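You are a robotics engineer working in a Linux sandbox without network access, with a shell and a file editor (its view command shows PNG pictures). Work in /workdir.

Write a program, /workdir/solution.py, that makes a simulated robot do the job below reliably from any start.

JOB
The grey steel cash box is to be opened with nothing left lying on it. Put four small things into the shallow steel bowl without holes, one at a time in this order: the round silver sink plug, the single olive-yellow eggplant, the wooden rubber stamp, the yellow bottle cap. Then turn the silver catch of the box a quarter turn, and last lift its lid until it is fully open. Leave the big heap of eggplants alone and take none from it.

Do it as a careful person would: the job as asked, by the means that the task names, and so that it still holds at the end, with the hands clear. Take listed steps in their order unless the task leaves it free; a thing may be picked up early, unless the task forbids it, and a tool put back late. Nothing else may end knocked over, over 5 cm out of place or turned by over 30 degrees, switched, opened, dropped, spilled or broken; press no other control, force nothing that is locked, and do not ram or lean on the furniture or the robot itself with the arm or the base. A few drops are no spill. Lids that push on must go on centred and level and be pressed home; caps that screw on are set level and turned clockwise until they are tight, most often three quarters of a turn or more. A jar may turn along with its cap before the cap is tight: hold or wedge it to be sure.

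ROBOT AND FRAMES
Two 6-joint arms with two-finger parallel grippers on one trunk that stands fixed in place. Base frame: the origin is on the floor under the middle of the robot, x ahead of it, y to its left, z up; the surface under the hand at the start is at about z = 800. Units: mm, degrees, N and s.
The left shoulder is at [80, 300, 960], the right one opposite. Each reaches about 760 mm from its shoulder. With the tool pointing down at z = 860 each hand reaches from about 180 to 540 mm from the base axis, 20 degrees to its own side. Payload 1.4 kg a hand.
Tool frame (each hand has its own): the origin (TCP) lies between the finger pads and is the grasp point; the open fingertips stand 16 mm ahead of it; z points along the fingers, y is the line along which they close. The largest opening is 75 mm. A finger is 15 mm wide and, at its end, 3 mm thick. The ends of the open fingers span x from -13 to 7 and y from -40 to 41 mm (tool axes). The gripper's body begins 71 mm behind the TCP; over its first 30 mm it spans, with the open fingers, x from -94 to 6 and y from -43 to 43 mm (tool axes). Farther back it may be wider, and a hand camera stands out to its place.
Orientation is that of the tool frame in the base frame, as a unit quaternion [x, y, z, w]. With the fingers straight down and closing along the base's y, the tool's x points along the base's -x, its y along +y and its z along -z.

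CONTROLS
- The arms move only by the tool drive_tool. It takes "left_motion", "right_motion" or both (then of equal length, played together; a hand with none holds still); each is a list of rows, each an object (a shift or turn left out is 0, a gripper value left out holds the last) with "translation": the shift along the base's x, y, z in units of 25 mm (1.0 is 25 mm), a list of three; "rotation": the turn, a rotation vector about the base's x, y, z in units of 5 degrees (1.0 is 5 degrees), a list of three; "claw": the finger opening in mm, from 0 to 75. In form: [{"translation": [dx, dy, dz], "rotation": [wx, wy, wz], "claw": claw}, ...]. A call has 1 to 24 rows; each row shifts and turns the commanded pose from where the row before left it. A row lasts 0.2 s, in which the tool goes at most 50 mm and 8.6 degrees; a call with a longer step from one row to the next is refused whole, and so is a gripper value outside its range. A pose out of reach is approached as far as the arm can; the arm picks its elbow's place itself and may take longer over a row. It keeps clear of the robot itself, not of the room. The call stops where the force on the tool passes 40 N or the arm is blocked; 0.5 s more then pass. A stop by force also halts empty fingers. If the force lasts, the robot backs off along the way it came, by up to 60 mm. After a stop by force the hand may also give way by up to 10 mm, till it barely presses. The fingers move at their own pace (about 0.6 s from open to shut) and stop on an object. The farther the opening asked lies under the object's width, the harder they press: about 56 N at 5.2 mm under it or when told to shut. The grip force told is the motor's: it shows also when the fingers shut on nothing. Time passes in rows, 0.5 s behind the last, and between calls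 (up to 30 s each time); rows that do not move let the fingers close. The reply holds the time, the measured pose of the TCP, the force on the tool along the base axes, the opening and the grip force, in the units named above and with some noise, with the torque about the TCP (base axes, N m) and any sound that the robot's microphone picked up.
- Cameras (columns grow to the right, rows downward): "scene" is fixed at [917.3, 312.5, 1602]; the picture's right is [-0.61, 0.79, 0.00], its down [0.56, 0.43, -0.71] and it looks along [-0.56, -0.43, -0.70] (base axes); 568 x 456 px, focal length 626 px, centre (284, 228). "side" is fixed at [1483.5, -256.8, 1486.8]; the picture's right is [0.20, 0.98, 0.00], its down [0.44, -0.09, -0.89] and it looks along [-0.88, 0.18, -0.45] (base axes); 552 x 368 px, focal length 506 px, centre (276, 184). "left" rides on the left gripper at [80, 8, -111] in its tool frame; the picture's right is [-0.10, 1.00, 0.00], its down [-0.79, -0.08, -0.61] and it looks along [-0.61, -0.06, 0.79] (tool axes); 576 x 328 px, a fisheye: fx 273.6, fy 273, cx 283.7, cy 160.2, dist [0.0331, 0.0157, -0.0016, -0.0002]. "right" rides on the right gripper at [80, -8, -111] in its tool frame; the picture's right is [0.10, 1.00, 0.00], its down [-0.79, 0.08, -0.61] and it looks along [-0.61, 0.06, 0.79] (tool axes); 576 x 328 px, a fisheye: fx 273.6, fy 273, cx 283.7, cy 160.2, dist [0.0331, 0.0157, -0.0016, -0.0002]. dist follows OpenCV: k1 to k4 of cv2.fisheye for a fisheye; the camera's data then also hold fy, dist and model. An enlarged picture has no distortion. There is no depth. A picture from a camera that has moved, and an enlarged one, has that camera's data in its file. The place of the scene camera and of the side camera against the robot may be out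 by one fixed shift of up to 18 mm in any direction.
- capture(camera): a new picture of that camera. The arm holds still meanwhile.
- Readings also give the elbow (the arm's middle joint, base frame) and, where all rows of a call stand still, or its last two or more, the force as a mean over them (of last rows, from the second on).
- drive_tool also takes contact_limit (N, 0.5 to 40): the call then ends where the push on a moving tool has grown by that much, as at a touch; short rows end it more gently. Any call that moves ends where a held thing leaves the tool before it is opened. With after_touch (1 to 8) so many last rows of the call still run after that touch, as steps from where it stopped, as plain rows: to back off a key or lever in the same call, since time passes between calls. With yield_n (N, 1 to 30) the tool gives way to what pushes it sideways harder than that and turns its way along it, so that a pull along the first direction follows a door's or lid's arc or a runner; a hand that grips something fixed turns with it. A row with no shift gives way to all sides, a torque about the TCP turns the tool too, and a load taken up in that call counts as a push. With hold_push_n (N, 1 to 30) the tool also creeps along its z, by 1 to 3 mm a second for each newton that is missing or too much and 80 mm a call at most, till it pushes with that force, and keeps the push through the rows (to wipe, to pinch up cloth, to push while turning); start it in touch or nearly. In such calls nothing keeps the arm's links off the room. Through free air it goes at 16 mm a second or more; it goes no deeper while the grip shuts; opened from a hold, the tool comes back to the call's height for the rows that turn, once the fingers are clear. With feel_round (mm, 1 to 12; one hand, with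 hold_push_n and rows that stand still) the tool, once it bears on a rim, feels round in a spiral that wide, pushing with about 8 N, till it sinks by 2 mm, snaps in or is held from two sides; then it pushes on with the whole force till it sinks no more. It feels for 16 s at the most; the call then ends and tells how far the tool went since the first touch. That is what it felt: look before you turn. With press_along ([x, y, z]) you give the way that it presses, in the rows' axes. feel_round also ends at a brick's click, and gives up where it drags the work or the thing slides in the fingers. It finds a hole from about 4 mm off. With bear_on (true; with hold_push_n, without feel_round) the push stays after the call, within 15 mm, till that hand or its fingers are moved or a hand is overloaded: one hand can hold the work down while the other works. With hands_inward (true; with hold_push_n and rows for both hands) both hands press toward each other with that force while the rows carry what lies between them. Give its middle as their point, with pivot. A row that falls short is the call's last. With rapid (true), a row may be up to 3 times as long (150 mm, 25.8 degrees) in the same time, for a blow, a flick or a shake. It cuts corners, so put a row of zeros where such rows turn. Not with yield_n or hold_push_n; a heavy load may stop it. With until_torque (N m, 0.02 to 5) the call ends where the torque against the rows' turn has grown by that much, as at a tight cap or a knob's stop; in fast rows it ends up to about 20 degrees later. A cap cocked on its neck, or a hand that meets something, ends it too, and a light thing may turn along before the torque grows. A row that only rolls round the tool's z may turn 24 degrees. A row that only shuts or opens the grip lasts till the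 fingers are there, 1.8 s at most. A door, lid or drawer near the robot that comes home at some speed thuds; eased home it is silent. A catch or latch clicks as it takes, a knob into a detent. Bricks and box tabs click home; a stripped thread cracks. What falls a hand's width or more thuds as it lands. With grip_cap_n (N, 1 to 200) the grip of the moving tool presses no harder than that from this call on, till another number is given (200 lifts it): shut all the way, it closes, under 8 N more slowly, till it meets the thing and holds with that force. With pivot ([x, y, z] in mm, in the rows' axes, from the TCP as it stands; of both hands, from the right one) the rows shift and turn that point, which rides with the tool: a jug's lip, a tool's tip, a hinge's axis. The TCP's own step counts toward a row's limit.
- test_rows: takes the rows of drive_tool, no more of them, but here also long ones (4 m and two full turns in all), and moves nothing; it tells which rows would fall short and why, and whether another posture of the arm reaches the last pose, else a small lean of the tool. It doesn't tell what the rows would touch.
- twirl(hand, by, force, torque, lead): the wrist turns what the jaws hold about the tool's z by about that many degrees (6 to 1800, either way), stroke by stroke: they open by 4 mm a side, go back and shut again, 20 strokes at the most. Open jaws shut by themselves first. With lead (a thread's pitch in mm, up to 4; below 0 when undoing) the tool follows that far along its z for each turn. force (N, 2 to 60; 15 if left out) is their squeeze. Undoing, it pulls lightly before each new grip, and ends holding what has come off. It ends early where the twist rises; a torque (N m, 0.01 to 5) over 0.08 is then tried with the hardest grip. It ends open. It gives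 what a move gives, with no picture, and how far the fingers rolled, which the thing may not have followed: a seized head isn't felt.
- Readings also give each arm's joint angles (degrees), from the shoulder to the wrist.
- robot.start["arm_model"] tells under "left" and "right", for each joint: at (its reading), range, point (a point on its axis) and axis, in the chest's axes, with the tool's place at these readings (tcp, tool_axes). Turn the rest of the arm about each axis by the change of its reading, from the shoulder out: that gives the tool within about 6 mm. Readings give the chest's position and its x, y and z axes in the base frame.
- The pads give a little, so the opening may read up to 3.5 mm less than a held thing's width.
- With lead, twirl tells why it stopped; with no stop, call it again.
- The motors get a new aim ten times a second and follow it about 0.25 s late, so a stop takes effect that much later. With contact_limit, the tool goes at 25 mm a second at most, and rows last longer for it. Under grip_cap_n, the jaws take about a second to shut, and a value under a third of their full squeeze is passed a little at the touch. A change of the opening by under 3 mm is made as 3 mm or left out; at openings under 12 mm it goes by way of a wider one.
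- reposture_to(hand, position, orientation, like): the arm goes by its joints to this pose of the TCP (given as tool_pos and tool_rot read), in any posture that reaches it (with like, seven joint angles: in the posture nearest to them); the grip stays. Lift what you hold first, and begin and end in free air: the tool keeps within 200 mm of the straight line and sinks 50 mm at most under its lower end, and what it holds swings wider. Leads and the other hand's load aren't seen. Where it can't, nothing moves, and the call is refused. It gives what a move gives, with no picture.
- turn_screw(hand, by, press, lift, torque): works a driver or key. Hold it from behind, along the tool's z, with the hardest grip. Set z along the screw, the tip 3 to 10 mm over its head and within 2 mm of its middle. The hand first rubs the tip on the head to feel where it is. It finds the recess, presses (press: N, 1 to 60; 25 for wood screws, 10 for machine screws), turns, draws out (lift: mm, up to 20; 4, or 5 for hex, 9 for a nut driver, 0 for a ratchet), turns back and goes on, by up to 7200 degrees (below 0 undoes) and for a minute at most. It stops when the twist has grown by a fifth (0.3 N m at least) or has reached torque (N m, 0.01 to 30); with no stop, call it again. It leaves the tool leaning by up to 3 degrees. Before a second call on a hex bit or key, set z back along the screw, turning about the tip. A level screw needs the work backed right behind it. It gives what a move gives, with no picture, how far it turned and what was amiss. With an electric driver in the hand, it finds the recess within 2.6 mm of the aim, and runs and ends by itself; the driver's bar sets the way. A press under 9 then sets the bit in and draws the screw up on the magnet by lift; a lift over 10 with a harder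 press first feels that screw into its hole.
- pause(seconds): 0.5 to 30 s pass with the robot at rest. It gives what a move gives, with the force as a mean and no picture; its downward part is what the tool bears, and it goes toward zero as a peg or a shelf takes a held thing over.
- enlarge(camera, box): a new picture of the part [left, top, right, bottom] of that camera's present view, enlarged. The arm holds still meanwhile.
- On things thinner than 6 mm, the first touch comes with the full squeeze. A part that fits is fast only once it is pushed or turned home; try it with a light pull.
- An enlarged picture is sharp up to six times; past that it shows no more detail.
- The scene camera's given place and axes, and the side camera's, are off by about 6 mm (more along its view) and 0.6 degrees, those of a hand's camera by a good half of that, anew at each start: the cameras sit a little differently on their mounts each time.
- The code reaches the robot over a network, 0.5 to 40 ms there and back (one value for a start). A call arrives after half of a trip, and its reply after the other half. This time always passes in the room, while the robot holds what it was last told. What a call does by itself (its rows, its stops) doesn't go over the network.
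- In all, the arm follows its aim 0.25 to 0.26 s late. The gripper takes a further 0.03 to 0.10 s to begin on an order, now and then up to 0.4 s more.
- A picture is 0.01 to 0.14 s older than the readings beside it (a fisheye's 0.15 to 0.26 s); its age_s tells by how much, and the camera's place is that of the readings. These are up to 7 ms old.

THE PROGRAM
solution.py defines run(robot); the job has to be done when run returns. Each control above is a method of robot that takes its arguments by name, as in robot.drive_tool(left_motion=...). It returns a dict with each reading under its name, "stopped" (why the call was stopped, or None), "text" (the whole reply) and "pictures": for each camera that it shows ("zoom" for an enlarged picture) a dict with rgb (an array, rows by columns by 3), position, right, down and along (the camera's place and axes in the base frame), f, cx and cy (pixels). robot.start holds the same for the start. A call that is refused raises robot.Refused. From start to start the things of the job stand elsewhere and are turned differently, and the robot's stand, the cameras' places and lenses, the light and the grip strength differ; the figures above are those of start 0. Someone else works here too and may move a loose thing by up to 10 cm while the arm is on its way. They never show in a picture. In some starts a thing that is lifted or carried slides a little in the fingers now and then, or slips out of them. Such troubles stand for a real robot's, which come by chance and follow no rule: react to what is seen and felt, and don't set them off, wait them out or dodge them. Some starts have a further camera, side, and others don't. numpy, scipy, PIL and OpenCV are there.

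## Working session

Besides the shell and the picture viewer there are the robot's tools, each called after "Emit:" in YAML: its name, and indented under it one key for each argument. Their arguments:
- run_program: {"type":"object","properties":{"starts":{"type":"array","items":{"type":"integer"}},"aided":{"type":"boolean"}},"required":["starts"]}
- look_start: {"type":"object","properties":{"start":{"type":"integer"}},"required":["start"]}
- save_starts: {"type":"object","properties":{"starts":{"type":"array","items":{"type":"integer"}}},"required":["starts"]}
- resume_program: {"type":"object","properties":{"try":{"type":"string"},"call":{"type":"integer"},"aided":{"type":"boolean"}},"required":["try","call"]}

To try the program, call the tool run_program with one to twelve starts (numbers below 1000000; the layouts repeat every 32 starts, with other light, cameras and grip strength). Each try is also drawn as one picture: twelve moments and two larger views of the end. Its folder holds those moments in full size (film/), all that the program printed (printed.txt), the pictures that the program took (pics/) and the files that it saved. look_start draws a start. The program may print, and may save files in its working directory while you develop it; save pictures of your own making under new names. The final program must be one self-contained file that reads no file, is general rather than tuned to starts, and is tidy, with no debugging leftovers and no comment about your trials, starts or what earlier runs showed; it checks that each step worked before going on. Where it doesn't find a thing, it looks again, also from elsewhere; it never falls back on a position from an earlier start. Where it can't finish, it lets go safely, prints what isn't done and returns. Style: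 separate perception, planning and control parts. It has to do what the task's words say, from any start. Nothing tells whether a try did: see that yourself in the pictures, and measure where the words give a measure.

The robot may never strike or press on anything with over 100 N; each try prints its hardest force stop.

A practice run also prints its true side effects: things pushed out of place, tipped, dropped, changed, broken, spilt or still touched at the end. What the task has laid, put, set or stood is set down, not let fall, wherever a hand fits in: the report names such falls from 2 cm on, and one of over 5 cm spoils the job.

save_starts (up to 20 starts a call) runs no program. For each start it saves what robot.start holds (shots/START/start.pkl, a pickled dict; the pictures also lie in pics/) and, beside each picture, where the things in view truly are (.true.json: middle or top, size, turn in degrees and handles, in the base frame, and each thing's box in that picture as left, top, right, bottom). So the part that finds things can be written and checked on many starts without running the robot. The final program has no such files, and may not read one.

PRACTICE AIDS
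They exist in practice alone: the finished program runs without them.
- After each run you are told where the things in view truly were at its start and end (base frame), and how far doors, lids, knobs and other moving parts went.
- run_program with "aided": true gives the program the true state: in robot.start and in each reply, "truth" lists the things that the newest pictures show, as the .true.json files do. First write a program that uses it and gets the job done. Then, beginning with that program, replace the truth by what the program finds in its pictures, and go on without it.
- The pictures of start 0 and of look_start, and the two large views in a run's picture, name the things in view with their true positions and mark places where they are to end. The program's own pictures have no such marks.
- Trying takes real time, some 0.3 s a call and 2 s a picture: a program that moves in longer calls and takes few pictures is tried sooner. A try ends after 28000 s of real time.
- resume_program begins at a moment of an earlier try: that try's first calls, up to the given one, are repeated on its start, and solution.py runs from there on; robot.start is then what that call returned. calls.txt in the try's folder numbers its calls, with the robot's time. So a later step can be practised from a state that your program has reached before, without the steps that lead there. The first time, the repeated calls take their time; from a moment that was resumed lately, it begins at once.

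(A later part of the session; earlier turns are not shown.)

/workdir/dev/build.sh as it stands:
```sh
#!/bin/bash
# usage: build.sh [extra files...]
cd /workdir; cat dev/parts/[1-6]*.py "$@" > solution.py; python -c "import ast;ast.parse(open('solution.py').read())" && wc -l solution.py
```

View /workdir/runs/020_start2015/film.png

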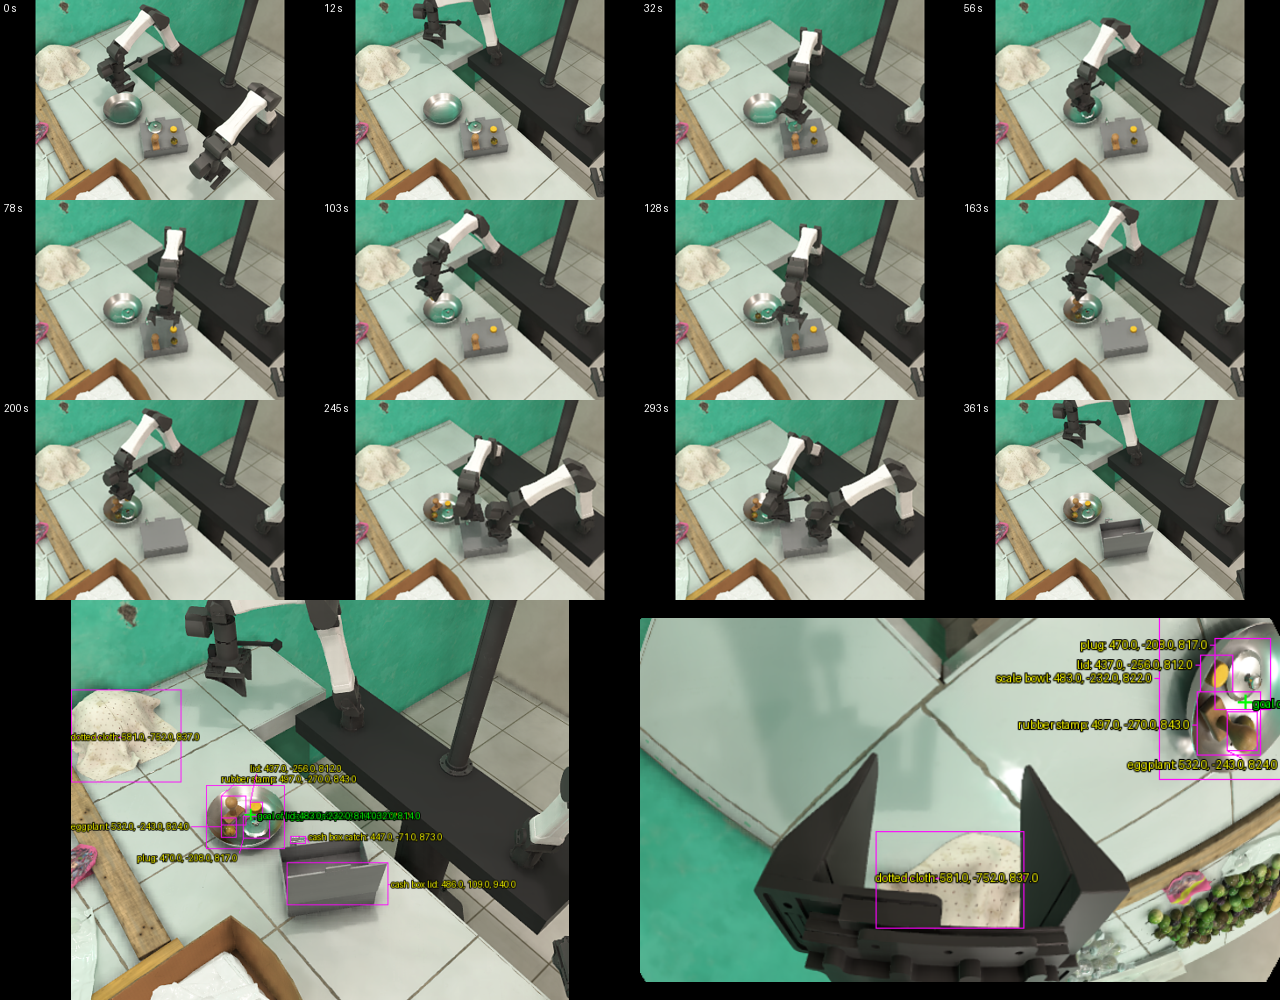

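Emit:
run_program:
  starts: [2024,2025,2026,2027,2028,2029,2030,2031,2032,2033,2034,2035]
  aided: false

```text
start 2024: the program ran to its end; ended at 352 s after 184 calls; force stops 0; side effects: none; picture: runs/021_start2024/film.png
truly, at the start (base frame, mm): plug middle [447.0, 32.0, 880.0], turned -90.0 degrees; scale bowl middle [465.0, -218.0, 822.0], turned 95.0 degrees; eggplant middle [437.0, 146.0, 894.0], turned -121.0 degrees; rubber stamp middle [505.0, 102.0, 906.0], turned -120.0 degrees; lid middle [392.0, 96.0, 873.0], turned -90.0 degrees; cash box catch middle [457.0, -18.0, 873.0], turned to 0.0 degrees (shut 0.0, open 90.0); cash box lid middle [439.0, 78.0, 865.0], turned to -0.0 degrees (shut 0.0, open 100.0); cash box middle [437.0, 74.0, 834.0], turned -120.0 degrees; weathered board middle [798.0, -427.0, 808.0], turned -95.0 degrees; dotted cloth middle [581.0, -702.0, 837.0], its own corners [[446.0, -572.0, 801.0], [461.0, -817.0, 801.0], [708.0, -837.0, 801.0], [708.0, -560.0, 801.0]], 55% lying open
truly, at the end (base frame, mm): plug middle [456.0, -194.0, 817.0], turned -135.0 degrees; scale bowl middle [465.0, -219.0, 822.0], turned 94.0 degrees; eggplant middle [527.0, -224.0, 823.0], turned -161.0 degrees; rubber stamp middle [483.0, -250.0, 843.0], turned -170.0 degrees; lid middle [419.0, -245.0, 813.0], turned -128.0 degrees; cash box catch middle [446.0, -20.0, 873.0], turned to 90.0 degrees (shut 0.0, open 90.0); cash box lid middle [487.0, 159.0, 940.0], turned to 100.0 degrees (shut 0.0, open 100.0); dotted cloth middle [581.0, -702.0, 837.0], its own corners [[446.0, -572.0, 801.0], [461.0, -817.0, 801.0], [708.0, -837.0, 801.0], [708.0, -560.0, 801.0]], 55% lying open
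truly, parts that move: cash box catch turns from 0 (shut) to 90 (open) degrees: 0 at the start, 0 to 90 on the way, 90 at the end; cash box lid turns from 0 (shut) to 100 (open) degrees: -0 at the start, -0 to 100 on the way, 100 at the end; right low cupboard door turns from 0 (shut) to 108 (open) degrees: 0 at the start, 0 to 0 on the way, 0 at the end
The job is done.

start 2025: the program ran to its end; ended at 337 s after 171 calls; force stops 0; side effects: none; picture: runs/021_start2025/film.png
truly, at the start (base frame, mm): plug middle [397.0, 32.0, 880.0], turned -90.0 degrees; scale bowl middle [486.0, -210.0, 822.0], turned -18.0 degrees; eggplant middle [387.0, 146.0, 894.0], turned -121.0 degrees; rubber stamp middle [455.0, 102.0, 906.0], turned -120.0 degrees; lid middle [342.0, 96.0, 873.0], turned -90.0 degrees; cash box catch middle [407.0, -18.0, 873.0], turned to 0.0 degrees (shut 0.0, open 90.0); cash box lid middle [389.0, 78.0, 865.0], turned to -0.0 degrees (shut 0.0, open 100.0); cash box middle [387.0, 74.0, 834.0], turned -120.0 degrees; weathered board middle [748.0, -427.0, 808.0], turned -95.0 degrees; clear bag middle [808.0, 239.0, 854.0], its own corners [[663.0, 260.0, 856.0], [692.0, 152.0, 857.0], [951.0, 218.0, 854.0], [922.0, 323.0, 838.0]], 99% lying open; clear bag middle [810.0, 200.0, 860.0], its own corners [[705.0, 292.0, 854.0], [668.0, 194.0, 858.0], [919.0, 111.0, 864.0], [948.0, 217.0, 861.0]], 95% lying open; dotted cloth middle [531.0, -702.0, 837.0], its own corners [[396.0, -572.0, 801.0], [411.0, -817.0, 801.0], [658.0, -837.0, 801.0], [658.0, -560.0, 801.0]], 55% lying open; cardboard box middle [816.0, 203.0, 868.0], turned -90.0 degrees; welded bag block middle [821.0, 183.0, 818.0], turned -90.0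 degrees; welded bag block middle [825.0, 185.0, 842.0], turned -88.0 degrees
truly, at the end (base frame, mm): plug middle [476.0, -189.0, 817.0], turned -136.0 degrees; scale bowl middle [486.0, -214.0, 822.0], turned -18.0 degrees; eggplant middle [543.0, -226.0, 820.0], turned -166.0 degrees; rubber stamp middle [505.0, -249.0, 843.0], turned -150.0 degrees; lid middle [441.0, -238.0, 812.0], turned -132.0 degrees; cash box catch middle [396.0, -21.0, 873.0], turned to 90.0 degrees (shut 0.0, open 90.0); cash box lid middle [436.0, 159.0, 940.0], turned to 100.0 degrees (shut 0.0, open 100.0); dotted cloth middle [531.0, -702.0, 837.0], its own corners [[396.0, -572.0, 801.0], [411.0, -817.0, 801.0], [658.0, -837.0, 801.0], [658.0, -560.0, 801.0]], 55% lying open
truly, parts that move: cash box catch turns from 0 (shut) to 90 (open) degrees: 0 at the start, 0 to 90 on the way, 90 at the end; cash box lid turns from 0 (shut) to 100 (open) degrees: -0 at the start, -0 to 100 on the way, 100 at the end
The job is done.

start 2026: the program ran to its end; ended at 364 s after 184 calls; force stops 0; side effects: none; picture: runs/021_start2026/film.png
truly, at the start (base frame, mm): plug middle [447.0, 32.0, 880.0], turned -90.0 degrees; scale bowl middle [571.0, -189.0, 822.0], turned 173.0 degrees; eggplant middle [437.0, 146.0, 894.0], turned -121.0 degrees; rubber stamp middle [505.0, 102.0, 906.0], turned -120.0 degrees; lid middle [392.0, 96.0, 873.0], turned -90.0 degrees; cash box catch middle [457.0, -18.0, 873.0], turned to 0.0 degrees (shut 0.0, open 90.0); cash box lid middle [439.0, 78.0, 865.0], turned to -0.0 degrees (shut 0.0, open 100.0); cash box middle [437.0, 74.0, 834.0], turned -120.0 degrees; weathered board middle [798.0, -427.0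, 808.0], turned -95.0 degrees; dotted cloth middle [581.0, -702.0, 837.0], its own corners [[446.0, -572.0, 801.0], [461.0, -817.0, 801.0], [708.0, -837.0, 801.0], [708.0, -560.0, 801.0]], 55% lying open
truly, at the end (base frame, mm): plug middle [560.0, -163.0, 817.0], turned -134.0 degrees; scale bowl middle [571.0, -189.0, 822.0], turned 173.0 degrees; eggplant middle [617.0, -173.0, 831.0], turned -160.0 degrees; rubber stamp middle [589.0, -218.0, 843.0], turned -150.0 degrees; lid middle [525.0, -212.0, 812.0], turned -129.0 degrees; cash box catch middle [446.0, -20.0, 873.0], turned to 90.0 degrees (shut 0.0, open 90.0); cash box lid middle [487.0, 159.0, 940.0], turned to 100.0 degrees (shut 0.0, open 100.0); dotted cloth middle [581.0, -702.0, 837.0], its own corners [[446.0, -572.0, 801.0], [461.0, -817.0, 801.0], [708.0, -837.0, 801.0], [708.0, -560.0, 801.0]], 55% lying open
truly, parts that move: cash box catch turns from 0 (shut) to 90 (open) degrees: 0 at the start, 0 to 90 on the way, 90 at the end; cash box lid turns from 0 (shut) to 100 (open) degrees: -0 at the start, -0 to 100 on the way, 100 at the end
The job is done.

start 2027: the program ran to its end; ended at 320 s after 163 calls; force stops 0; side effects: none; picture: runs/021_start2027/film.png
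truly, at the start (base frame, mm): plug middle [447.0, 32.0, 880.0], turned -90.0 degrees; scale bowl middle [507.0, -193.0, 822.0], turned -109.0 degrees; eggplant middle [437.0, 146.0, 894.0], turned -121.0 degrees; rubber stamp middle [505.0, 102.0, 906.0], turned -120.0 degrees; lid middle [392.0, 96.0, 873.0], turned -90.0 degrees; cash box catch middle [457.0, -18.0, 873.0], turned to 0.0 degrees (shut 0.0, open 90.0); cash box lid middle [439.0, 78.0, 865.0], turned to -0.0 degrees (shut 0.0, open 100.0); cash box middle [437.0, 74.0, 834.0], turned -120.0 degrees; weathered board middle [798.0, -427.0, 808.0], turned -95.0 degrees; dotted cloth middle [581.0, -702.0, 837.0], its own corners [[446.0, -572.0, 801.0], [461.0, -817.0, 801.0], [708.0, -837.0, 801.0], [708.0, -560.0, 801.0]], 55% lying open
truly, at the end (base frame, mm): plug middle [496.0, -169.0, 817.0], turned -134.0 degrees; scale bowl middle [507.0, -193.0, 822.0], turned -109.0 degrees; eggplant middle [552.0, -178.0, 831.0], turned -158.0 degrees; rubber stamp middle [511.0, -223.0, 843.0], turned -148.0 degrees; lid middle [460.0, -217.0, 813.0], turned -147.0 degrees; cash box catch middle [447.0, -21.0, 873.0], turned to 90.0 degrees (shut 0.0, open 90.0); cash box lid middle [486.0, 159.0, 940.0], turned to 100.0 degrees (shut 0.0, open 100.0); dotted cloth middle [581.0, -702.0, 837.0], its own corners [[446.0, -572.0, 801.0], [461.0, -817.0, 801.0], [708.0, -837.0, 801.0], [708.0, -560.0, 801.0]], 55% lying open
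truly, parts that move: cash box catch turns from 0 (shut) to 90 (open) degrees: 0 at the start, 0 to 90 on the way, 90 at the end; cash box lid turns from 0 (shut) to 100 (open) degrees: -0 at the start, -0 to 100 on the way, 100 at the end
The job is done.

start 2028: the program ran to its end; ended at 318 s after 162 calls; force stops 0; side effects: none; picture: runs/021_start2028/film.png
truly, at the start (base frame, mm): plug middle [397.0, 32.0, 880.0], turned -90.0 degrees; scale bowl middle [423.0, -191.0, 822.0], turned -105.0 degrees; eggplant middle [387.0, 146.0, 894.0], turned -121.0 degrees; rubber stamp middle [455.0, 102.0, 906.0], turned -120.0 degrees; lid middle [342.0, 96.0, 873.0], turned -90.0 degrees; cash box catch middle [407.0, -18.0, 873.0], turned to 0.0 degrees (shut 0.0, open 90.0); cash box lid middle [389.0, 78.0, 865.0], turned to -0.0 degrees (shut 0.0, open 100.0); cash box middle [387.0, 74.0, 834.0], turned -120.0 degrees; weathered board middle [748.0, -427.0, 808.0], turned -95.0 degrees; clear bag middle [808.0, 239.0, 854.0], its own corners [[663.0, 260.0, 856.0], [692.0, 152.0, 857.0], [951.0, 218.0, 854.0], [922.0, 323.0, 838.0]], 99% lying open; clear bag middle [810.0, 200.0, 860.0], its own corners [[705.0, 292.0, 854.0], [668.0, 194.0, 858.0], [919.0, 111.0, 864.0], [948.0, 217.0, 861.0]], 95% lying open; dotted cloth middle [531.0, -702.0, 837.0], its own corners [[396.0, -572.0, 801.0], [411.0, -817.0, 801.0], [658.0, -837.0, 801.0], [658.0, -560.0, 801.0]], 55% lying open; cardboard box middle [816.0, 203.0, 868.0], turned -90.0 degrees; welded bag block middle [821.0, 183.0, 818.0], turned -90.0 degrees; welded bag block middle [825.0, 185.0, 842.0], turned -88.0 degrees
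truly, at the end (base frame, mm): plug middle [408.0, -168.0, 817.0], turned -133.0 degrees; scale bowl middle [423.0, -192.0, 822.0], turned -105.0 degrees; eggplant middle [457.0, -178.0, 831.0], turned -158.0 degrees; rubber stamp middle [449.0, -222.0, 843.0], turned -148.0 degrees; lid middle [384.0, -219.0, 810.0], turned -131.0 degrees; cash box catch middle [396.0, -21.0, 873.0], turned to 90.0 degrees (shut 0.0, open 90.0); cash box lid middle [436.0, 159.0, 940.0], turned to 100.0 degrees (shut 0.0, open 100.0); dotted cloth middle [531.0, -702.0, 837.0], its own corners [[396.0, -572.0, 801.0], [411.0, -817.0, 801.0], [658.0, -837.0, 801.0], [658.0, -560.0, 801.0]], 55% lying open
truly, parts that move: cash box catch turns from 0 (shut) to 90 (open) degrees: 0 at the start, 0 to 90 on the way, 90 at the end; cash box lid turns from 0 (shut) to 100 (open) degrees: -0 at the start, -0 to 100 on the way, 100 at the end
The job is done.

start 2029: the program ran to its end; ended at 360 s after 188 calls; force stops 0; side effects: none; picture: runs/021_start2029/film.png
truly, at the start (base frame, mm): plug middle [447.0, 32.0, 880.0], turned -90.0 degrees; scale bowl middle [517.0, -204.0, 822.0], turned 31.0 degrees; eggplant middle [437.0, 146.0, 894.0], turned -121.0 degrees; rubber stamp middle [505.0, 102.0, 906.0], turned -120.0 degrees; lid middle [392.0, 96.0, 873.0], turned -90.0 degrees; cash box catch middle [457.0, -18.0, 873.0], turned to 0.0 degrees (shut 0.0, open 90.0); cash box lid middle [439.0, 78.0, 865.0], turned to -0.0 degrees (shut 0.0, open 100.0); cash box middle [437.0, 74.0, 834.0], turned -120.0 degrees; weathered board middle [798.0, -427.0, 808.0], turned -95.0 degrees; dotted cloth middle [581.0, -702.0, 837.0], its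 own corners [[446.0, -572.0, 801.0], [461.0, -817.0, 801.0], [708.0, -837.0, 801.0], [708.0, -560.0, 801.0]], 55% lying open
truly, at the end (base frame, mm): plug middle [508.0, -178.0, 817.0], turned -135.0 degrees; scale bowl middle [517.0, -204.0, 822.0], turned 31.0 degrees; eggplant middle [541.0, -200.0, 821.0], turned -113.0 degrees; rubber stamp middle [527.0, -233.0, 843.0], turned -170.0 degrees; lid middle [465.0, -216.0, 813.0], turned -129.0 degrees; cash box catch middle [446.0, -20.0, 873.0], turned to 90.0 degrees (shut 0.0, open 90.0); cash box lid middle [487.0, 160.0, 940.0], turned to 100.0 degrees (shut 0.0, open 100.0); dotted cloth middle [581.0, -702.0, 837.0], its own corners [[446.0, -572.0, 801.0], [461.0, -817.0, 801.0], [708.0, -837.0, 801.0], [708.0, -560.0, 801.0]], 55% lying open
truly, parts that move: cash box catch turns from 0 (shut) to 90 (open) degrees: 0 at the start, 0 to 90 on the way, 90 at the end; cash box lid turns from 0 (shut) to 100 (open) degrees: -0 at the start, -0 to 100 on the way, 100 at the end
The job is done.

start 2030: the program ran to its end; ended at 408 s after 211 calls; force stops 0; side effects: none; picture: runs/021_start2030/film.png
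truly, at the start (base frame, mm): plug middle [497.0, 32.0, 880.0], turned -90.0 degrees; scale bowl middle [625.0, -213.0, 822.0], turned 179.0 degrees; eggplant middle [487.0, 146.0, 894.0], turned -121.0 degrees; rubber stamp middle [555.0, 102.0, 906.0], turned -120.0 degrees; lid middle [442.0, 96.0, 873.0], turned -90.0 degrees; cash box catch middle [507.0, -18.0, 873.0], turned to 0.0 degrees (shut 0.0, open 90.0); cash box lid middle [489.0, 78.0, 865.0], turned to -0.0 degrees (shut 0.0, open 100.0); cash box middle [487.0, 74.0, 834.0], turned -120.0 degrees
truly, at the end (base frame, mm): plug middle [602.0, -191.0, 817.0], turned -117.0 degrees; scale bowl middle [625.0, -213.0, 822.0], turned 179.0 degrees; eggplant middle [663.0, -206.0, 831.0], turned -158.0 degrees; rubber stamp middle [632.0, -248.0, 843.0], turned -169.0 degrees; lid middle [580.0, -237.0, 812.0], turned -127.0 degrees; cash box catch middle [498.0, -21.0, 873.0], turned to 90.0 degrees (shut 0.0, open 90.0); cash box lid middle [537.0, 159.0, 940.0], turned to 100.0 degrees (shut 0.0, open 100.0); dotted cloth middle [631.0, -702.0, 837.0], its own corners [[496.0, -572.0, 801.0], [511.0, -817.0, 801.0], [758.0, -837.0, 801.0], [758.0, -560.0, 801.0]], 55% lying open
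truly, parts that move: cash box catch turns from 0 (shut) to 90 (open) degrees: 0 at the start, 0 to 90 on the way, 90 at the end; cash box lid turns from 0 (shut) to 100 (open) degrees: -0 at the start, -0 to 100 on the way, 100 at the end
Trouble: the plug is not seen where it was.
The job is done.

start 2031: the program ran to its end; ended at 334 s after 169 calls; force stops 0; side effects: none; picture: runs/021_start2031/film.png
truly, at the start (base frame, mm): plug middle [447.0, -18.0, 880.0], turned -90.0 degrees; scale bowl middle [502.0, -257.0, 822.0], turned 0.0 degrees; eggplant middle [437.0, 96.0, 894.0], turned -121.0 degrees; rubber stamp middle [505.0, 52.0, 906.0], turned -120.0 degrees; lid middle [392.0, 46.0, 873.0], turned -90.0 degrees; cash box catch middle [457.0, -68.0, 873.0], turned to 0.0 degrees (shut 0.0, open 90.0); cash box lid middle [439.0, 28.0, 865.0], turned to -0.0 degrees (shut 0.0, open 100.0); cash box middle [437.0, 24.0, 834.0], turned -120.0 degrees; weathered board middle [798.0, -477.0, 808.0], turned -95.0 degrees
truly, at the end (base frame, mm): plug middle [489.0, -228.0, 819.0], turned -106.0 degrees; scale bowl middle [502.0, -257.0, 822.0], turned 0.0 degrees; eggplant middle [540.0, -249.0, 831.0], turned -163.0 degrees; rubber stamp middle [508.0, -294.0, 843.0], turned -172.0 degrees; lid middle [454.0, -280.0, 813.0], turned -129.0 degrees; cash box catch middle [447.0, -71.0, 873.0], turned to 90.0 degrees (shut 0.0, open 90.0); cash box lid middle [486.0, 108.0, 940.0], turned to 100.0 degrees (shut 0.0, open 100.0); dotted cloth middle [581.0, -752.0, 837.0], its own corners [[446.0, -622.0, 801.0], [461.0, -867.0, 801.0], [708.0, -887.0, 801.0], [708.0, -610.0, 801.0]], 55% lying open
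truly, parts that move: cash box catch turns from 0 (shut) to 90 (open) degrees: 0 at the start, 0 to 90 on the way, 90 at the end; cash box lid turns from 0 (shut) to 100 (open) degrees: -0 at the start, -0 to 100 on the way, 100 at the end
The job is done.

start 2032: the program ran to its end; ended at 380 s after 196 calls; force stops 0; side effects: none; picture: runs/021_start2032/film.png
truly, at the start (base frame, mm): plug middle [447.0, -18.0, 880.0], turned -90.0 degrees; scale bowl middle [562.0, -260.0, 822.0], turned 61.0 degrees; eggplant middle [437.0, 96.0, 894.0], turned -121.0 degrees; rubber stamp middle [505.0, 52.0, 906.0], turned -120.0 degrees; lid middle [392.0, 46.0, 873.0], turned -90.0 degrees; cash box catch middle [457.0, -68.0, 873.0], turned to 0.0 degrees (shut 0.0, open 90.0); cash box lid middle [439.0, 28.0, 865.0], turned to -0.0 degrees (shut 0.0, open 100.0); cash box middle [437.0, 24.0, 834.0], turned -120.0 degrees; weathered board middle [798.0, -477.0, 808.0], turned -95.0 degrees
truly, at the end (base frame, mm): plug middle [549.0, -233.0, 817.0], turned -105.0 degrees; scale bowl middle [562.0, -260.0, 822.0], turned 61.0 degrees; eggplant middle [605.0, -253.0, 831.0], turned -162.0 degrees; rubber stamp middle [568.0, -292.0, 843.0], turned -152.0 degrees; lid middle [508.0, -273.0, 814.0], turned -130.0 degrees; cash box catch middle [447.0, -71.0, 873.0], turned to 90.0 degrees (shut 0.0, open 90.0); cash box lid middle [486.0, 109.0, 940.0], turned to 100.0 degrees (shut 0.0, open 100.0); dotted cloth middle [581.0, -752.0, 837.0], its own corners [[446.0, -622.0, 801.0], [461.0, -867.0, 801.0], [708.0, -887.0, 801.0], [708.0, -610.0, 801.0]], 55% lying open
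truly, parts that move: cash box catch turns from 0 (shut) to 90 (open) degrees: 0 at the start, 0 to 90 on the way, 90 at the end; cash box lid turns from 0 (shut) to 100 (open) degrees: -0 at the start, -0 to 100 on the way, 100 at the end
The job is done.

start 2033: the program ran to its end; ended at 826 s after 447 calls; force stops 0; side effects: cash box was pushed out of place; sink drain plug was dropped, not set down; plug was let fall 8 cm into its place; picture: runs/021_start2033/film.png
truly, at the start (base frame, mm): plug middle [497.0, -18.0, 880.0], turned -90.0 degrees; scale bowl middle [597.0, -266.0, 822.0], turned -173.0 degrees; eggplant middle [487.0, 96.0, 894.0], turned -121.0 degrees; rubber stamp middle [555.0, 52.0, 906.0], turned -120.0 degrees; lid middle [442.0, 46.0, 873.0], turned -90.0 degrees; cash box catch middle [507.0, -68.0, 873.0], turned to 0.0 degrees (shut 0.0, open 90.0); cash box lid middle [489.0, 28.0, 865.0], turned to -0.0 degrees (shut 0.0, open 100.0); cash box middle [487.0, 24.0, 834.0], turned -120.0 degrees
truly, at the end (base frame, mm): plug middle [584.0, -200.0, 837.0], turned -175.0 degrees; scale bowl middle [597.0, -265.0, 822.0], turned -174.0 degrees; eggplant middle [657.0, -278.0, 822.0], turned -160.0 degrees; rubber stamp middle [613.0, -295.0, 843.0], turned -151.0 degrees; lid middle [561.0, -282.0, 810.0], turned -150.0 degrees; cash box catch middle [571.0, -106.0, 873.0], turned to 82.6 degrees (shut 0.0, open 90.0); cash box lid middle [599.0, -12.0, 865.0], turned to -0.0 degrees (shut 0.0, open 100.0)
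truly, parts that move: cash box catch turns from 0 (shut) to 90 (open) degrees: 0 at the start, 0 to 82.6 on the way, 82.6 at the end; cash box lid turns from 0 (shut) to 100 (open) degrees: -0 at the start, -0 to -0 on the way, -0 at the end
Trouble: the right arm stopped short: stopped in row 12 (right hand): the held thing left the tool; the commanded pose is now the measured one.
Trouble: the right arm stopped short: stopped in row 7 (right hand): the held thing left the tool; the commanded pose is now the measured one.
Trouble: a pose is out of the right arm's reach.
Trouble: the box is not seen where it was.
Trouble: the box is not seen where it was.
Trouble: the box is not seen where it was.
Trouble: the box is not seen where it was.
Trouble: the box is not seen where it was.
Not done: turn the catch; open the lid.

start 2034: the program ran to its end; ended at 335 s after 171 calls; force stops 1, the hardest at 40 N; side effects: none; picture: runs/021_start2034/film.png
truly, at the start (base frame, mm): plug middle [447.0, 32.0, 880.0], turned -90.0 degrees; scale bowl middle [526.0, -201.0, 822.0], turned 33.0 degrees; eggplant middle [437.0, 146.0, 894.0], turned -121.0 degrees; rubber stamp middle [505.0, 102.0, 906.0], turned -120.0 degrees; lid middle [392.0, 96.0, 873.0], turned -90.0 degrees; cash box catch middle [457.0, -18.0, 873.0], turned to 0.0 degrees (shut 0.0, open 90.0); cash box lid middle [439.0, 78.0, 865.0], turned to -0.0 degrees (shut 0.0, open 100.0); cash box middle [437.0, 74.0, 834.0], turned -120.0 degrees; weathered board middle [798.0, -427.0, 808.0], turned -95.0 degrees; dotted cloth middle [581.0, -702.0, 837.0], its own corners [[446.0, -572.0, 801.0], [461.0, -817.0, 801.0], [708.0, -837.0, 801.0], [708.0, -560.0, 801.0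]], 55% lying open
truly, at the end (base frame, mm): plug middle [515.0, -180.0, 817.0], turned -102.0 degrees; scale bowl middle [526.0, -201.0, 822.0], turned 33.0 degrees; eggplant middle [575.0, -186.0, 831.0], turned -159.0 degrees; rubber stamp middle [543.0, -232.0, 843.0], turned -150.0 degrees; lid middle [479.0, -224.0, 813.0], turned -127.0 degrees; cash box catch middle [447.0, -20.0, 873.0], turned to 90.0 degrees (shut 0.0, open 90.0); cash box lid middle [487.0, 160.0, 940.0], turned to 100.0 degrees (shut 0.0, open 100.0); dotted cloth middle [581.0, -702.0, 837.0], its own corners [[446.0, -572.0, 801.0], [461.0, -817.0, 801.0], [708.0, -837.0, 801.0], [708.0, -560.0, 801.0]], 55% lying open
truly, parts that move: cash box catch turns from 0 (shut) to 90 (open) degrees: 0 at the start, 0 to 90 on the way, 90 at the end; cash box lid turns from 0 (shut) to 100 (open) degrees: -0 at the start, -0 to 100 on the way, 100 at the end
Trouble: the left arm stopped short: stopped in row 4 (left hand): the force on the tool passed its limit at 40 N (the readings are from after the stop); the commanded pose is now the measured one.
The job is done.

start 2035: the program ran to its end; ended at 351 s after 176 calls; force stops 0; side effects: none; picture: runs/021_start2035/film.png
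truly, at the start (base frame, mm): plug middle [397.0, 32.0, 880.0], turned -90.0 degrees; scale bowl middle [477.0, -192.0, 822.0], turned -162.0 degrees; eggplant middle [387.0, 146.0, 894.0], turned -121.0 degrees; rubber stamp middle [455.0, 102.0, 906.0], turned -120.0 degrees; lid middle [342.0, 96.0, 873.0], turned -90.0 degrees; cash box catch middle [407.0, -18.0, 873.0], turned to 0.0 degrees (shut 0.0, open 90.0); cash box lid middle [389.0, 78.0, 865.0], turned to -0.0 degrees (shut 0.0, open 100.0); cash box middle [387.0, 74.0, 834.0], turned -120.0 degrees; weathered board middle [748.0, -427.0, 808.0], turned -95.0 degrees; clear bag middle [808.0, 239.0, 854.0], its own corners [[663.0, 260.0, 856.0], [692.0, 152.0, 857.0], [951.0, 218.0, 854.0], [922.0, 323.0, 838.0]], 99% lying open; dotted cloth middle [531.0, -702.0, 837.0], its own corners [[396.0, -572.0, 801.0], [411.0, -817.0, 801.0], [658.0, -837.0, 801.0], [658.0, -560.0, 801.0]], 55% lying open; clear bag middle [810.0, 200.0, 860.0], its own corners [[705.0, 292.0, 854.0], [668.0, 194.0, 858.0], [919.0, 111.0, 864.0], [948.0, 217.0, 861.0]], 95% lying open; cardboard box middle [816.0, 203.0, 868.0], turned -90.0 degrees; welded bag block middle [821.0, 183.0, 818.0], turned -90.0 degrees; welded bag block middle [825.0, 185.0, 842.0], turned -88.0 degrees
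truly, at the end (base frame, mm): plug middle [463.0, -172.0, 817.0], turned -105.0 degrees; scale bowl middle [475.0, -195.0, 822.0], turned -161.0 degrees; eggplant middle [519.0, -181.0, 831.0], turned -166.0 degrees; rubber stamp middle [495.0, -232.0, 843.0], turned -150.0 degrees; lid middle [434.0, -222.0, 810.0], turned -128.0 degrees; cash box catch middle [396.0, -20.0, 873.0], turned to 90.0 degrees (shut 0.0, open 90.0); cash box lid middle [436.0, 159.0, 940.0], turned to 100.0 degrees (shut 0.0, open 100.0); dotted cloth middle [531.0, -702.0, 837.0], its own corners [[396.0, -572.0, 801.0], [411.0, -817.0, 801.0], [658.0, -837.0, 801.0], [658.0, -560.0, 801.0]], 55% lying open
truly, parts that move: cash box catch turns from 0 (shut) to 90 (open) degrees: 0 at the start, 0 to 90 on the way, 90 at the end; cash box lid turns from 0 (shut) to 100 (open) degrees: -0 at the start, -0 to 100 on the way, 100 at the end
The job is done.
```

View /workdir/runs/021_start2033/film.png

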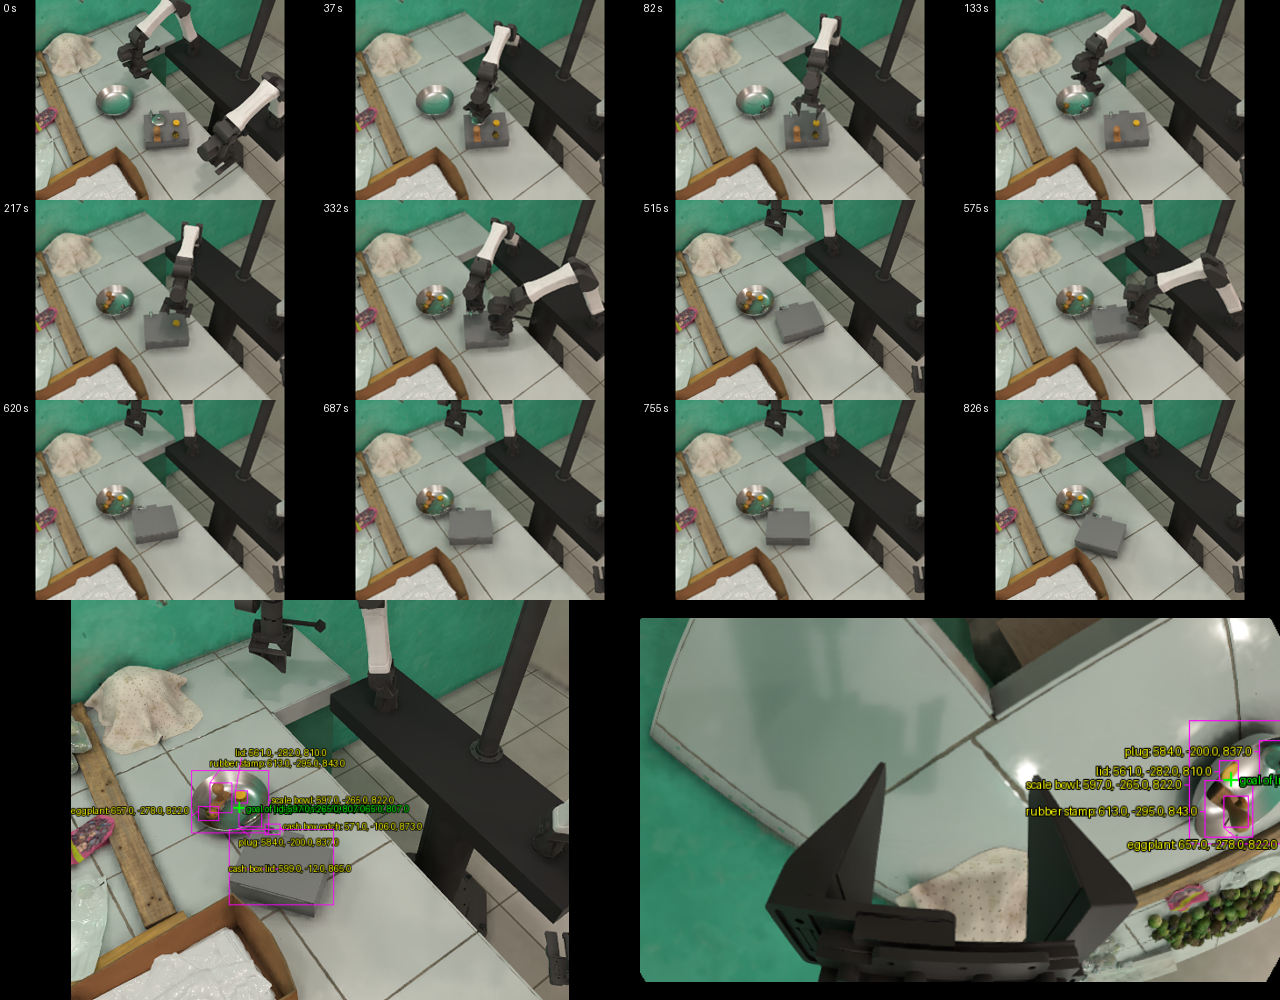

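```bash
cd /workdir; ls runs/021_start2033 runs/021_start2033/film; ls runs/021_start2033/pics | grep png | tr '\n' ' '; head -c 2500 runs/021_start2033/calls.txt; cat dev/calls.py
```

```text
runs/021_start2033:
calls.txt
film
film.png
pics
printed.txt
solution.py

runs/021_start2033/film:
00_0s.png
01_37s.png
02_82s.png
03_133s.png
04_217s.png
05_332s.png
06_515s.png
07_575s.png
08_620s.png
09_687s.png
10_755s.png
11_826s.png
000_left.png 000_right.png 000_scene.png 000_side.png 007_scene.png 008_zoom.png 009_scene.png 010_zoom.png 011_zoom.png 012_zoom.png 013_zoom.png 014_zoom.png 015_zoom.png 016_zoom.png 020_right.png 024_right.png 028_right.png 046_zoom.png 047_zoom.png 048_scene.png 049_zoom.png 054_right.png 058_right.png 065_right.png 077_right.png 088_zoom.png 089_zoom.png 090_scene.png 091_zoom.png 092_scene.png 093_zoom.png 098_right.png 101_right.png 108_right.png 119_right.png 129_zoom.png 130_zoom.png 131_scene.png 132_zoom.png 136_right.png 140_right.png 146_right.png 161_right.png 171_zoom.png 172_zoom.png 173_scene.png 174_zoom.png 178_right.png 182_right.png 186_left.png 190_left.png 193_left.png 201_right.png 221_zoom.png 222_zoom.png 223_scene.png 225_zoom.png 230_right.png 234_right.png 241_left.png 252_right.png 275_zoom.png 276_zoom.png 277_scene.png 279_zoom.png 283_right.png 286_right.png 294_left.png 299_zoom.png 300_zoom.png 301_scene.png 302_zoom.png 303_scene.png 304_zoom.png 305_zoom.png 306_zoom.png 307_scene.png 309_zoom.png 313_right.png 316_right.png 319_right.png 323_right.png 329_left.png 332_left.png 335_left.png 341_zoom.png 342_zoom.png 343_scene.png 344_zoom.png 345_scene.png 346_zoom.png 347_zoom.png 348_zoom.png 349_scene.png 351_zoom.png 355_right.png 358_right.png 361_right.png 364_right.png 371_left.png 374_left.png 377_left.png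 382_zoom.png 383_zoom.png 384_scene.png 385_zoom.png 386_scene.png 387_zoom.png 388_zoom.png 389_zoom.png 390_scene.png 392_zoom.png 396_right.png 399_right.png 402_right.png 405_right.png 412_left.png 415_left.png 418_left.png 423_zoom.png 424_zoom.png 425_scene.png 426_zoom.png 427_scene.png 428_zoom.png 429_zoom.png 430_zoom.png 431_scene.png 433_zoom.png 437_right.png 440_right.png 443_right.png 446_right.png 454_left.png 457_left.png 460_left.png 465_zoom.png 466_zoom.png 467_scene.png 468_zoom.png 469_scene.png 470_zoom.png 471_zoom.png 472_zoom.png 473_scene.png 475_zoom.png 480_right.png 483_right.png 486_right.png 489_right.png 1 2.6 s drive_tool
2 5.6 s drive_tool
3 8.1 s drive_tool
4 11.0 s drive_tool
5 11.0 s capture
6 11.6 s enlarge
7 11.7 s capture
8 11.9 s enlarge
9 11.9 s enlarge
10 11.9 s enlarge
11 12.0 s enlarge
12 13.0 s enlarge
13 13.7 s enlarge
14 14.3 s enlarge
15 21.3 s drive_tool
16 22.4 s drive_tool
17 22.4 s capture
18 25.2 s drive_tool
19 26.3 s drive_tool
20 26.4 s capture
21 30.4 s drive_tool
22 31.5 s drive_tool
23 31.5 s capture
24 32.8 s drive_tool
25 35.1 s drive_tool
26 37.1 s drive_tool
27 38.4 s drive_tool
28 39.7 s drive_tool
29 41.0 s drive_tool
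30 43.5 s drive_tool
31 45.7 s drive_tool
32 48.9 s drive_tool
33 50.0 s drive_tool
34 50.9 s drive_tool
35 53.0 s drive_tool
36 58.0 s drive_tool
37 58.0 s enlarge
38 58.0 s enlarge
39 58.3 s capture
40 58.3 s enlarge
41 60.2 s drive_tool
42 64.9 s drive_tool
43 66.0 s drive_tool
44 66.0 s capture
45 69.5 s drive_tool
46 70.6 s drive_tool
47 70.6 s capture
48 75.9 s drive_tool
49 82.4 s drive_tool
50 84.3 s drive_tool
51 85.4 s drive_tool
52 85.4 s capture
53 87.7 s drive_tool
54 90.0 s drive_tool
55 91.9 s drive_tool
56 94.8 s drive_tool
57 97.0 s drive_tool
58 102.9 s drive_tool
59 105.8 s drive_tool
60 106.9 s drive_tool
61 106.9 s capture
62 109.8 s drive_tool
63 111.1 s drive_tool
64 112.4 s drive_tool
65 114.3 s drive_tool
66 115.2 s drive_tool
67 117.8 s drive_tool
68 123.1 s drive_tool
69 123.8 s drive_tool
70 123.9 s enlarge
71 123.9 s enlarge
72 124.3 s capture
73 124.4 s enlarge
74 125.1 s capture
75 125.1 s enlarge
76 126.9 s drive_tool
77 131.5 s drive_tool
78 132.6 s drive_tool
79 132.6 s capture
80 136.1 s drive_tool
81 137.2 s drive_tool
82 137.2 s capture
83 143.4 s drive_tool
84 150.0 s drive_tool
85 151.5 s drive_tool
86 152.6 s drive_tool
87 152.6 s capture
88 154.5 s drive_tool
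89 156.8 s drive_tool
90 158.7 s drive_tool
91 161.6 s drive_tool
92 163.7 s drive_tool
93 169.8 s drive_tool
94 170.7 s drive_tool
95 171.8 s drive_tool
96 171.8 s capture
97 174.9 s drive_tool
98 176.8 s drive_tool
99 178.1 s drive_tool
100 179.4 s drive_tool
101 181.7 s drive_tool
102 182.6 s drive_tool
103 185.1 s drive_tool
104 190.3 s drive_tool
105 190.3 s enlarge
106 190.3 s enlarge
107 190.9 s capture
108 190.9 s enlarge
109 193.9 s drive_tool
110 198.4 s drive_tool
111 199.5 s drive_tool
112 199.5 s capture
113 203.7 s drive_tool
114 204.8 s drive_tool
115 204.8 s capture
116 210.6 s drive_tool
117 217.0 s drive_tool
118 218.1 s drive_tool
119 219.2 s drive_tool
120 219.2 s capture
121 221.2 s drive_toolimport sys,pickle,numpy as np
np.set_printoptions(suppress=True,precision=1,linewidth=200)
L=pickle.load(open(f'/workdir/runs/{sys.argv[1]}/calls.pkl','rb'))
for i in range(int(sys.argv[2]),int(sys.argv[3])):
    n,kw,r,T=L[i]
    if 't' not in r: print(i,n);continue
    side='left' if 'left_motion' in kw else 'right';rows=kw.get(side+'_motion',[])
    d=np.sum([np.array(x.get('translation',[0,0,0]))*25. for x in rows],0) if rows else 0
    print(i,n[:5],side[0],len(rows),d,'pos',np.array(r[side+'_tool_pos']),'F',np.array(r[side+'_contact_force']),'M',r[side+'_moment'],'w',r[side+'_width'],'q',np.array(r[side+'_joint angles']),r['stopped'] or '')
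```

```bash
cd /workdir; cp solution.py dev/final_v1.py; cp -r dev/parts dev/parts_v1; dev/build.sh dev/spy.py
```

```text
1828 solution.py
```

Emit:
run_program:
  starts: [2033,2034]
  aided: true

```text
start 2033: the program ran to its end; ended at 353 s after 183 calls; force stops 0; side effects: none; picture: runs/022_start2033/film.png
truly, at the start (base frame, mm): plug middle [497.0, -18.0, 880.0], turned -90.0 degrees; scale bowl middle [597.0, -266.0, 822.0], turned -173.0 degrees; eggplant middle [487.0, 96.0, 894.0], turned -121.0 degrees; rubber stamp middle [555.0, 52.0, 906.0], turned -120.0 degrees; lid middle [442.0, 46.0, 873.0], turned -90.0 degrees; cash box catch middle [507.0, -68.0, 873.0], turned to 0.0 degrees (shut 0.0, open 90.0); cash box lid middle [489.0, 28.0, 865.0], turned to -0.0 degrees (shut 0.0, open 100.0); cash box middle [487.0, 24.0, 834.0], turned -120.0 degrees
truly, at the end (base frame, mm): plug middle [587.0, -237.0, 817.0], turned -105.0 degrees; scale bowl middle [597.0, -267.0, 822.0], turned -173.0 degrees; eggplant middle [636.0, -257.0, 831.0], turned -159.0 degrees; rubber stamp middle [609.0, -296.0, 843.0], turned -168.0 degrees; lid middle [549.0, -290.0, 813.0], turned -109.0 degrees; cash box catch middle [497.0, -71.0, 873.0], turned to 90.0 degrees (shut 0.0, open 90.0); cash box lid middle [536.0, 109.0, 940.0], turned to 100.0 degrees (shut 0.0, open 100.0)
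truly, parts that move: cash box catch turns from 0 (shut) to 90 (open) degrees: 0 at the start, 0 to 90 on the way, 90 at the end; cash box lid turns from 0 (shut) to 100 (open) degrees: -0 at the start, -0 to 100 on the way, 100 at the end
The job is done.

start 2034: the program ran to its end; ended at 330 s after 170 calls; force stops 0; side effects: none; picture: runs/022_start2034/film.png
truly, at the start (base frame, mm): plug middle [447.0, 32.0, 880.0], turned -90.0 degrees; scale bowl middle [526.0, -201.0, 822.0], turned 33.0 degrees; eggplant middle [437.0, 146.0, 894.0], turned -121.0 degrees; rubber stamp middle [505.0, 102.0, 906.0], turned -120.0 degrees; lid middle [392.0, 96.0, 873.0], turned -90.0 degrees; cash box catch middle [457.0, -18.0, 873.0], turned to 0.0 degrees (shut 0.0, open 90.0); cash box lid middle [439.0, 78.0, 865.0], turned to -0.0 degrees (shut 0.0, open 100.0); cash box middle [437.0, 74.0, 834.0], turned -120.0 degrees; weathered board middle [798.0, -427.0, 808.0], turned -95.0 degrees; dotted cloth middle [581.0, -702.0, 837.0], its own corners [[446.0, -572.0, 801.0], [461.0, -817.0, 801.0], [708.0, -837.0, 801.0], [708.0, -560.0, 801.0]], 55% lying open
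truly, at the end (base frame, mm): plug middle [515.0, -176.0, 817.0], turned -102.0 degrees; scale bowl middle [527.0, -200.0, 822.0], turned 33.0 degrees; eggplant middle [573.0, -184.0, 831.0], turned -160.0 degrees; rubber stamp middle [545.0, -232.0, 843.0], turned -149.0 degrees; lid middle [487.0, -228.0, 810.0], turned -127.0 degrees; cash box catch middle [446.0, -21.0, 873.0], turned to 90.0 degrees (shut 0.0, open 90.0); cash box lid middle [486.0, 159.0, 940.0], turned to 100.0 degrees (shut 0.0, open 100.0); dotted cloth middle [581.0, -702.0, 837.0], its own corners [[446.0, -572.0, 801.0], [461.0, -817.0, 801.0], [708.0, -837.0, 801.0], [708.0, -560.0, 801.0]], 55% lying open
truly, parts that move: cash box catch turns from 0 (shut) to 90 (open) degrees: 0 at the start, 0 to 90 on the way, 90 at the end; cash box lid turns from 0 (shut) to 100 (open) degrees: -0 at the start, -0 to 100 on the way, 100 at the end
The job is done.
```

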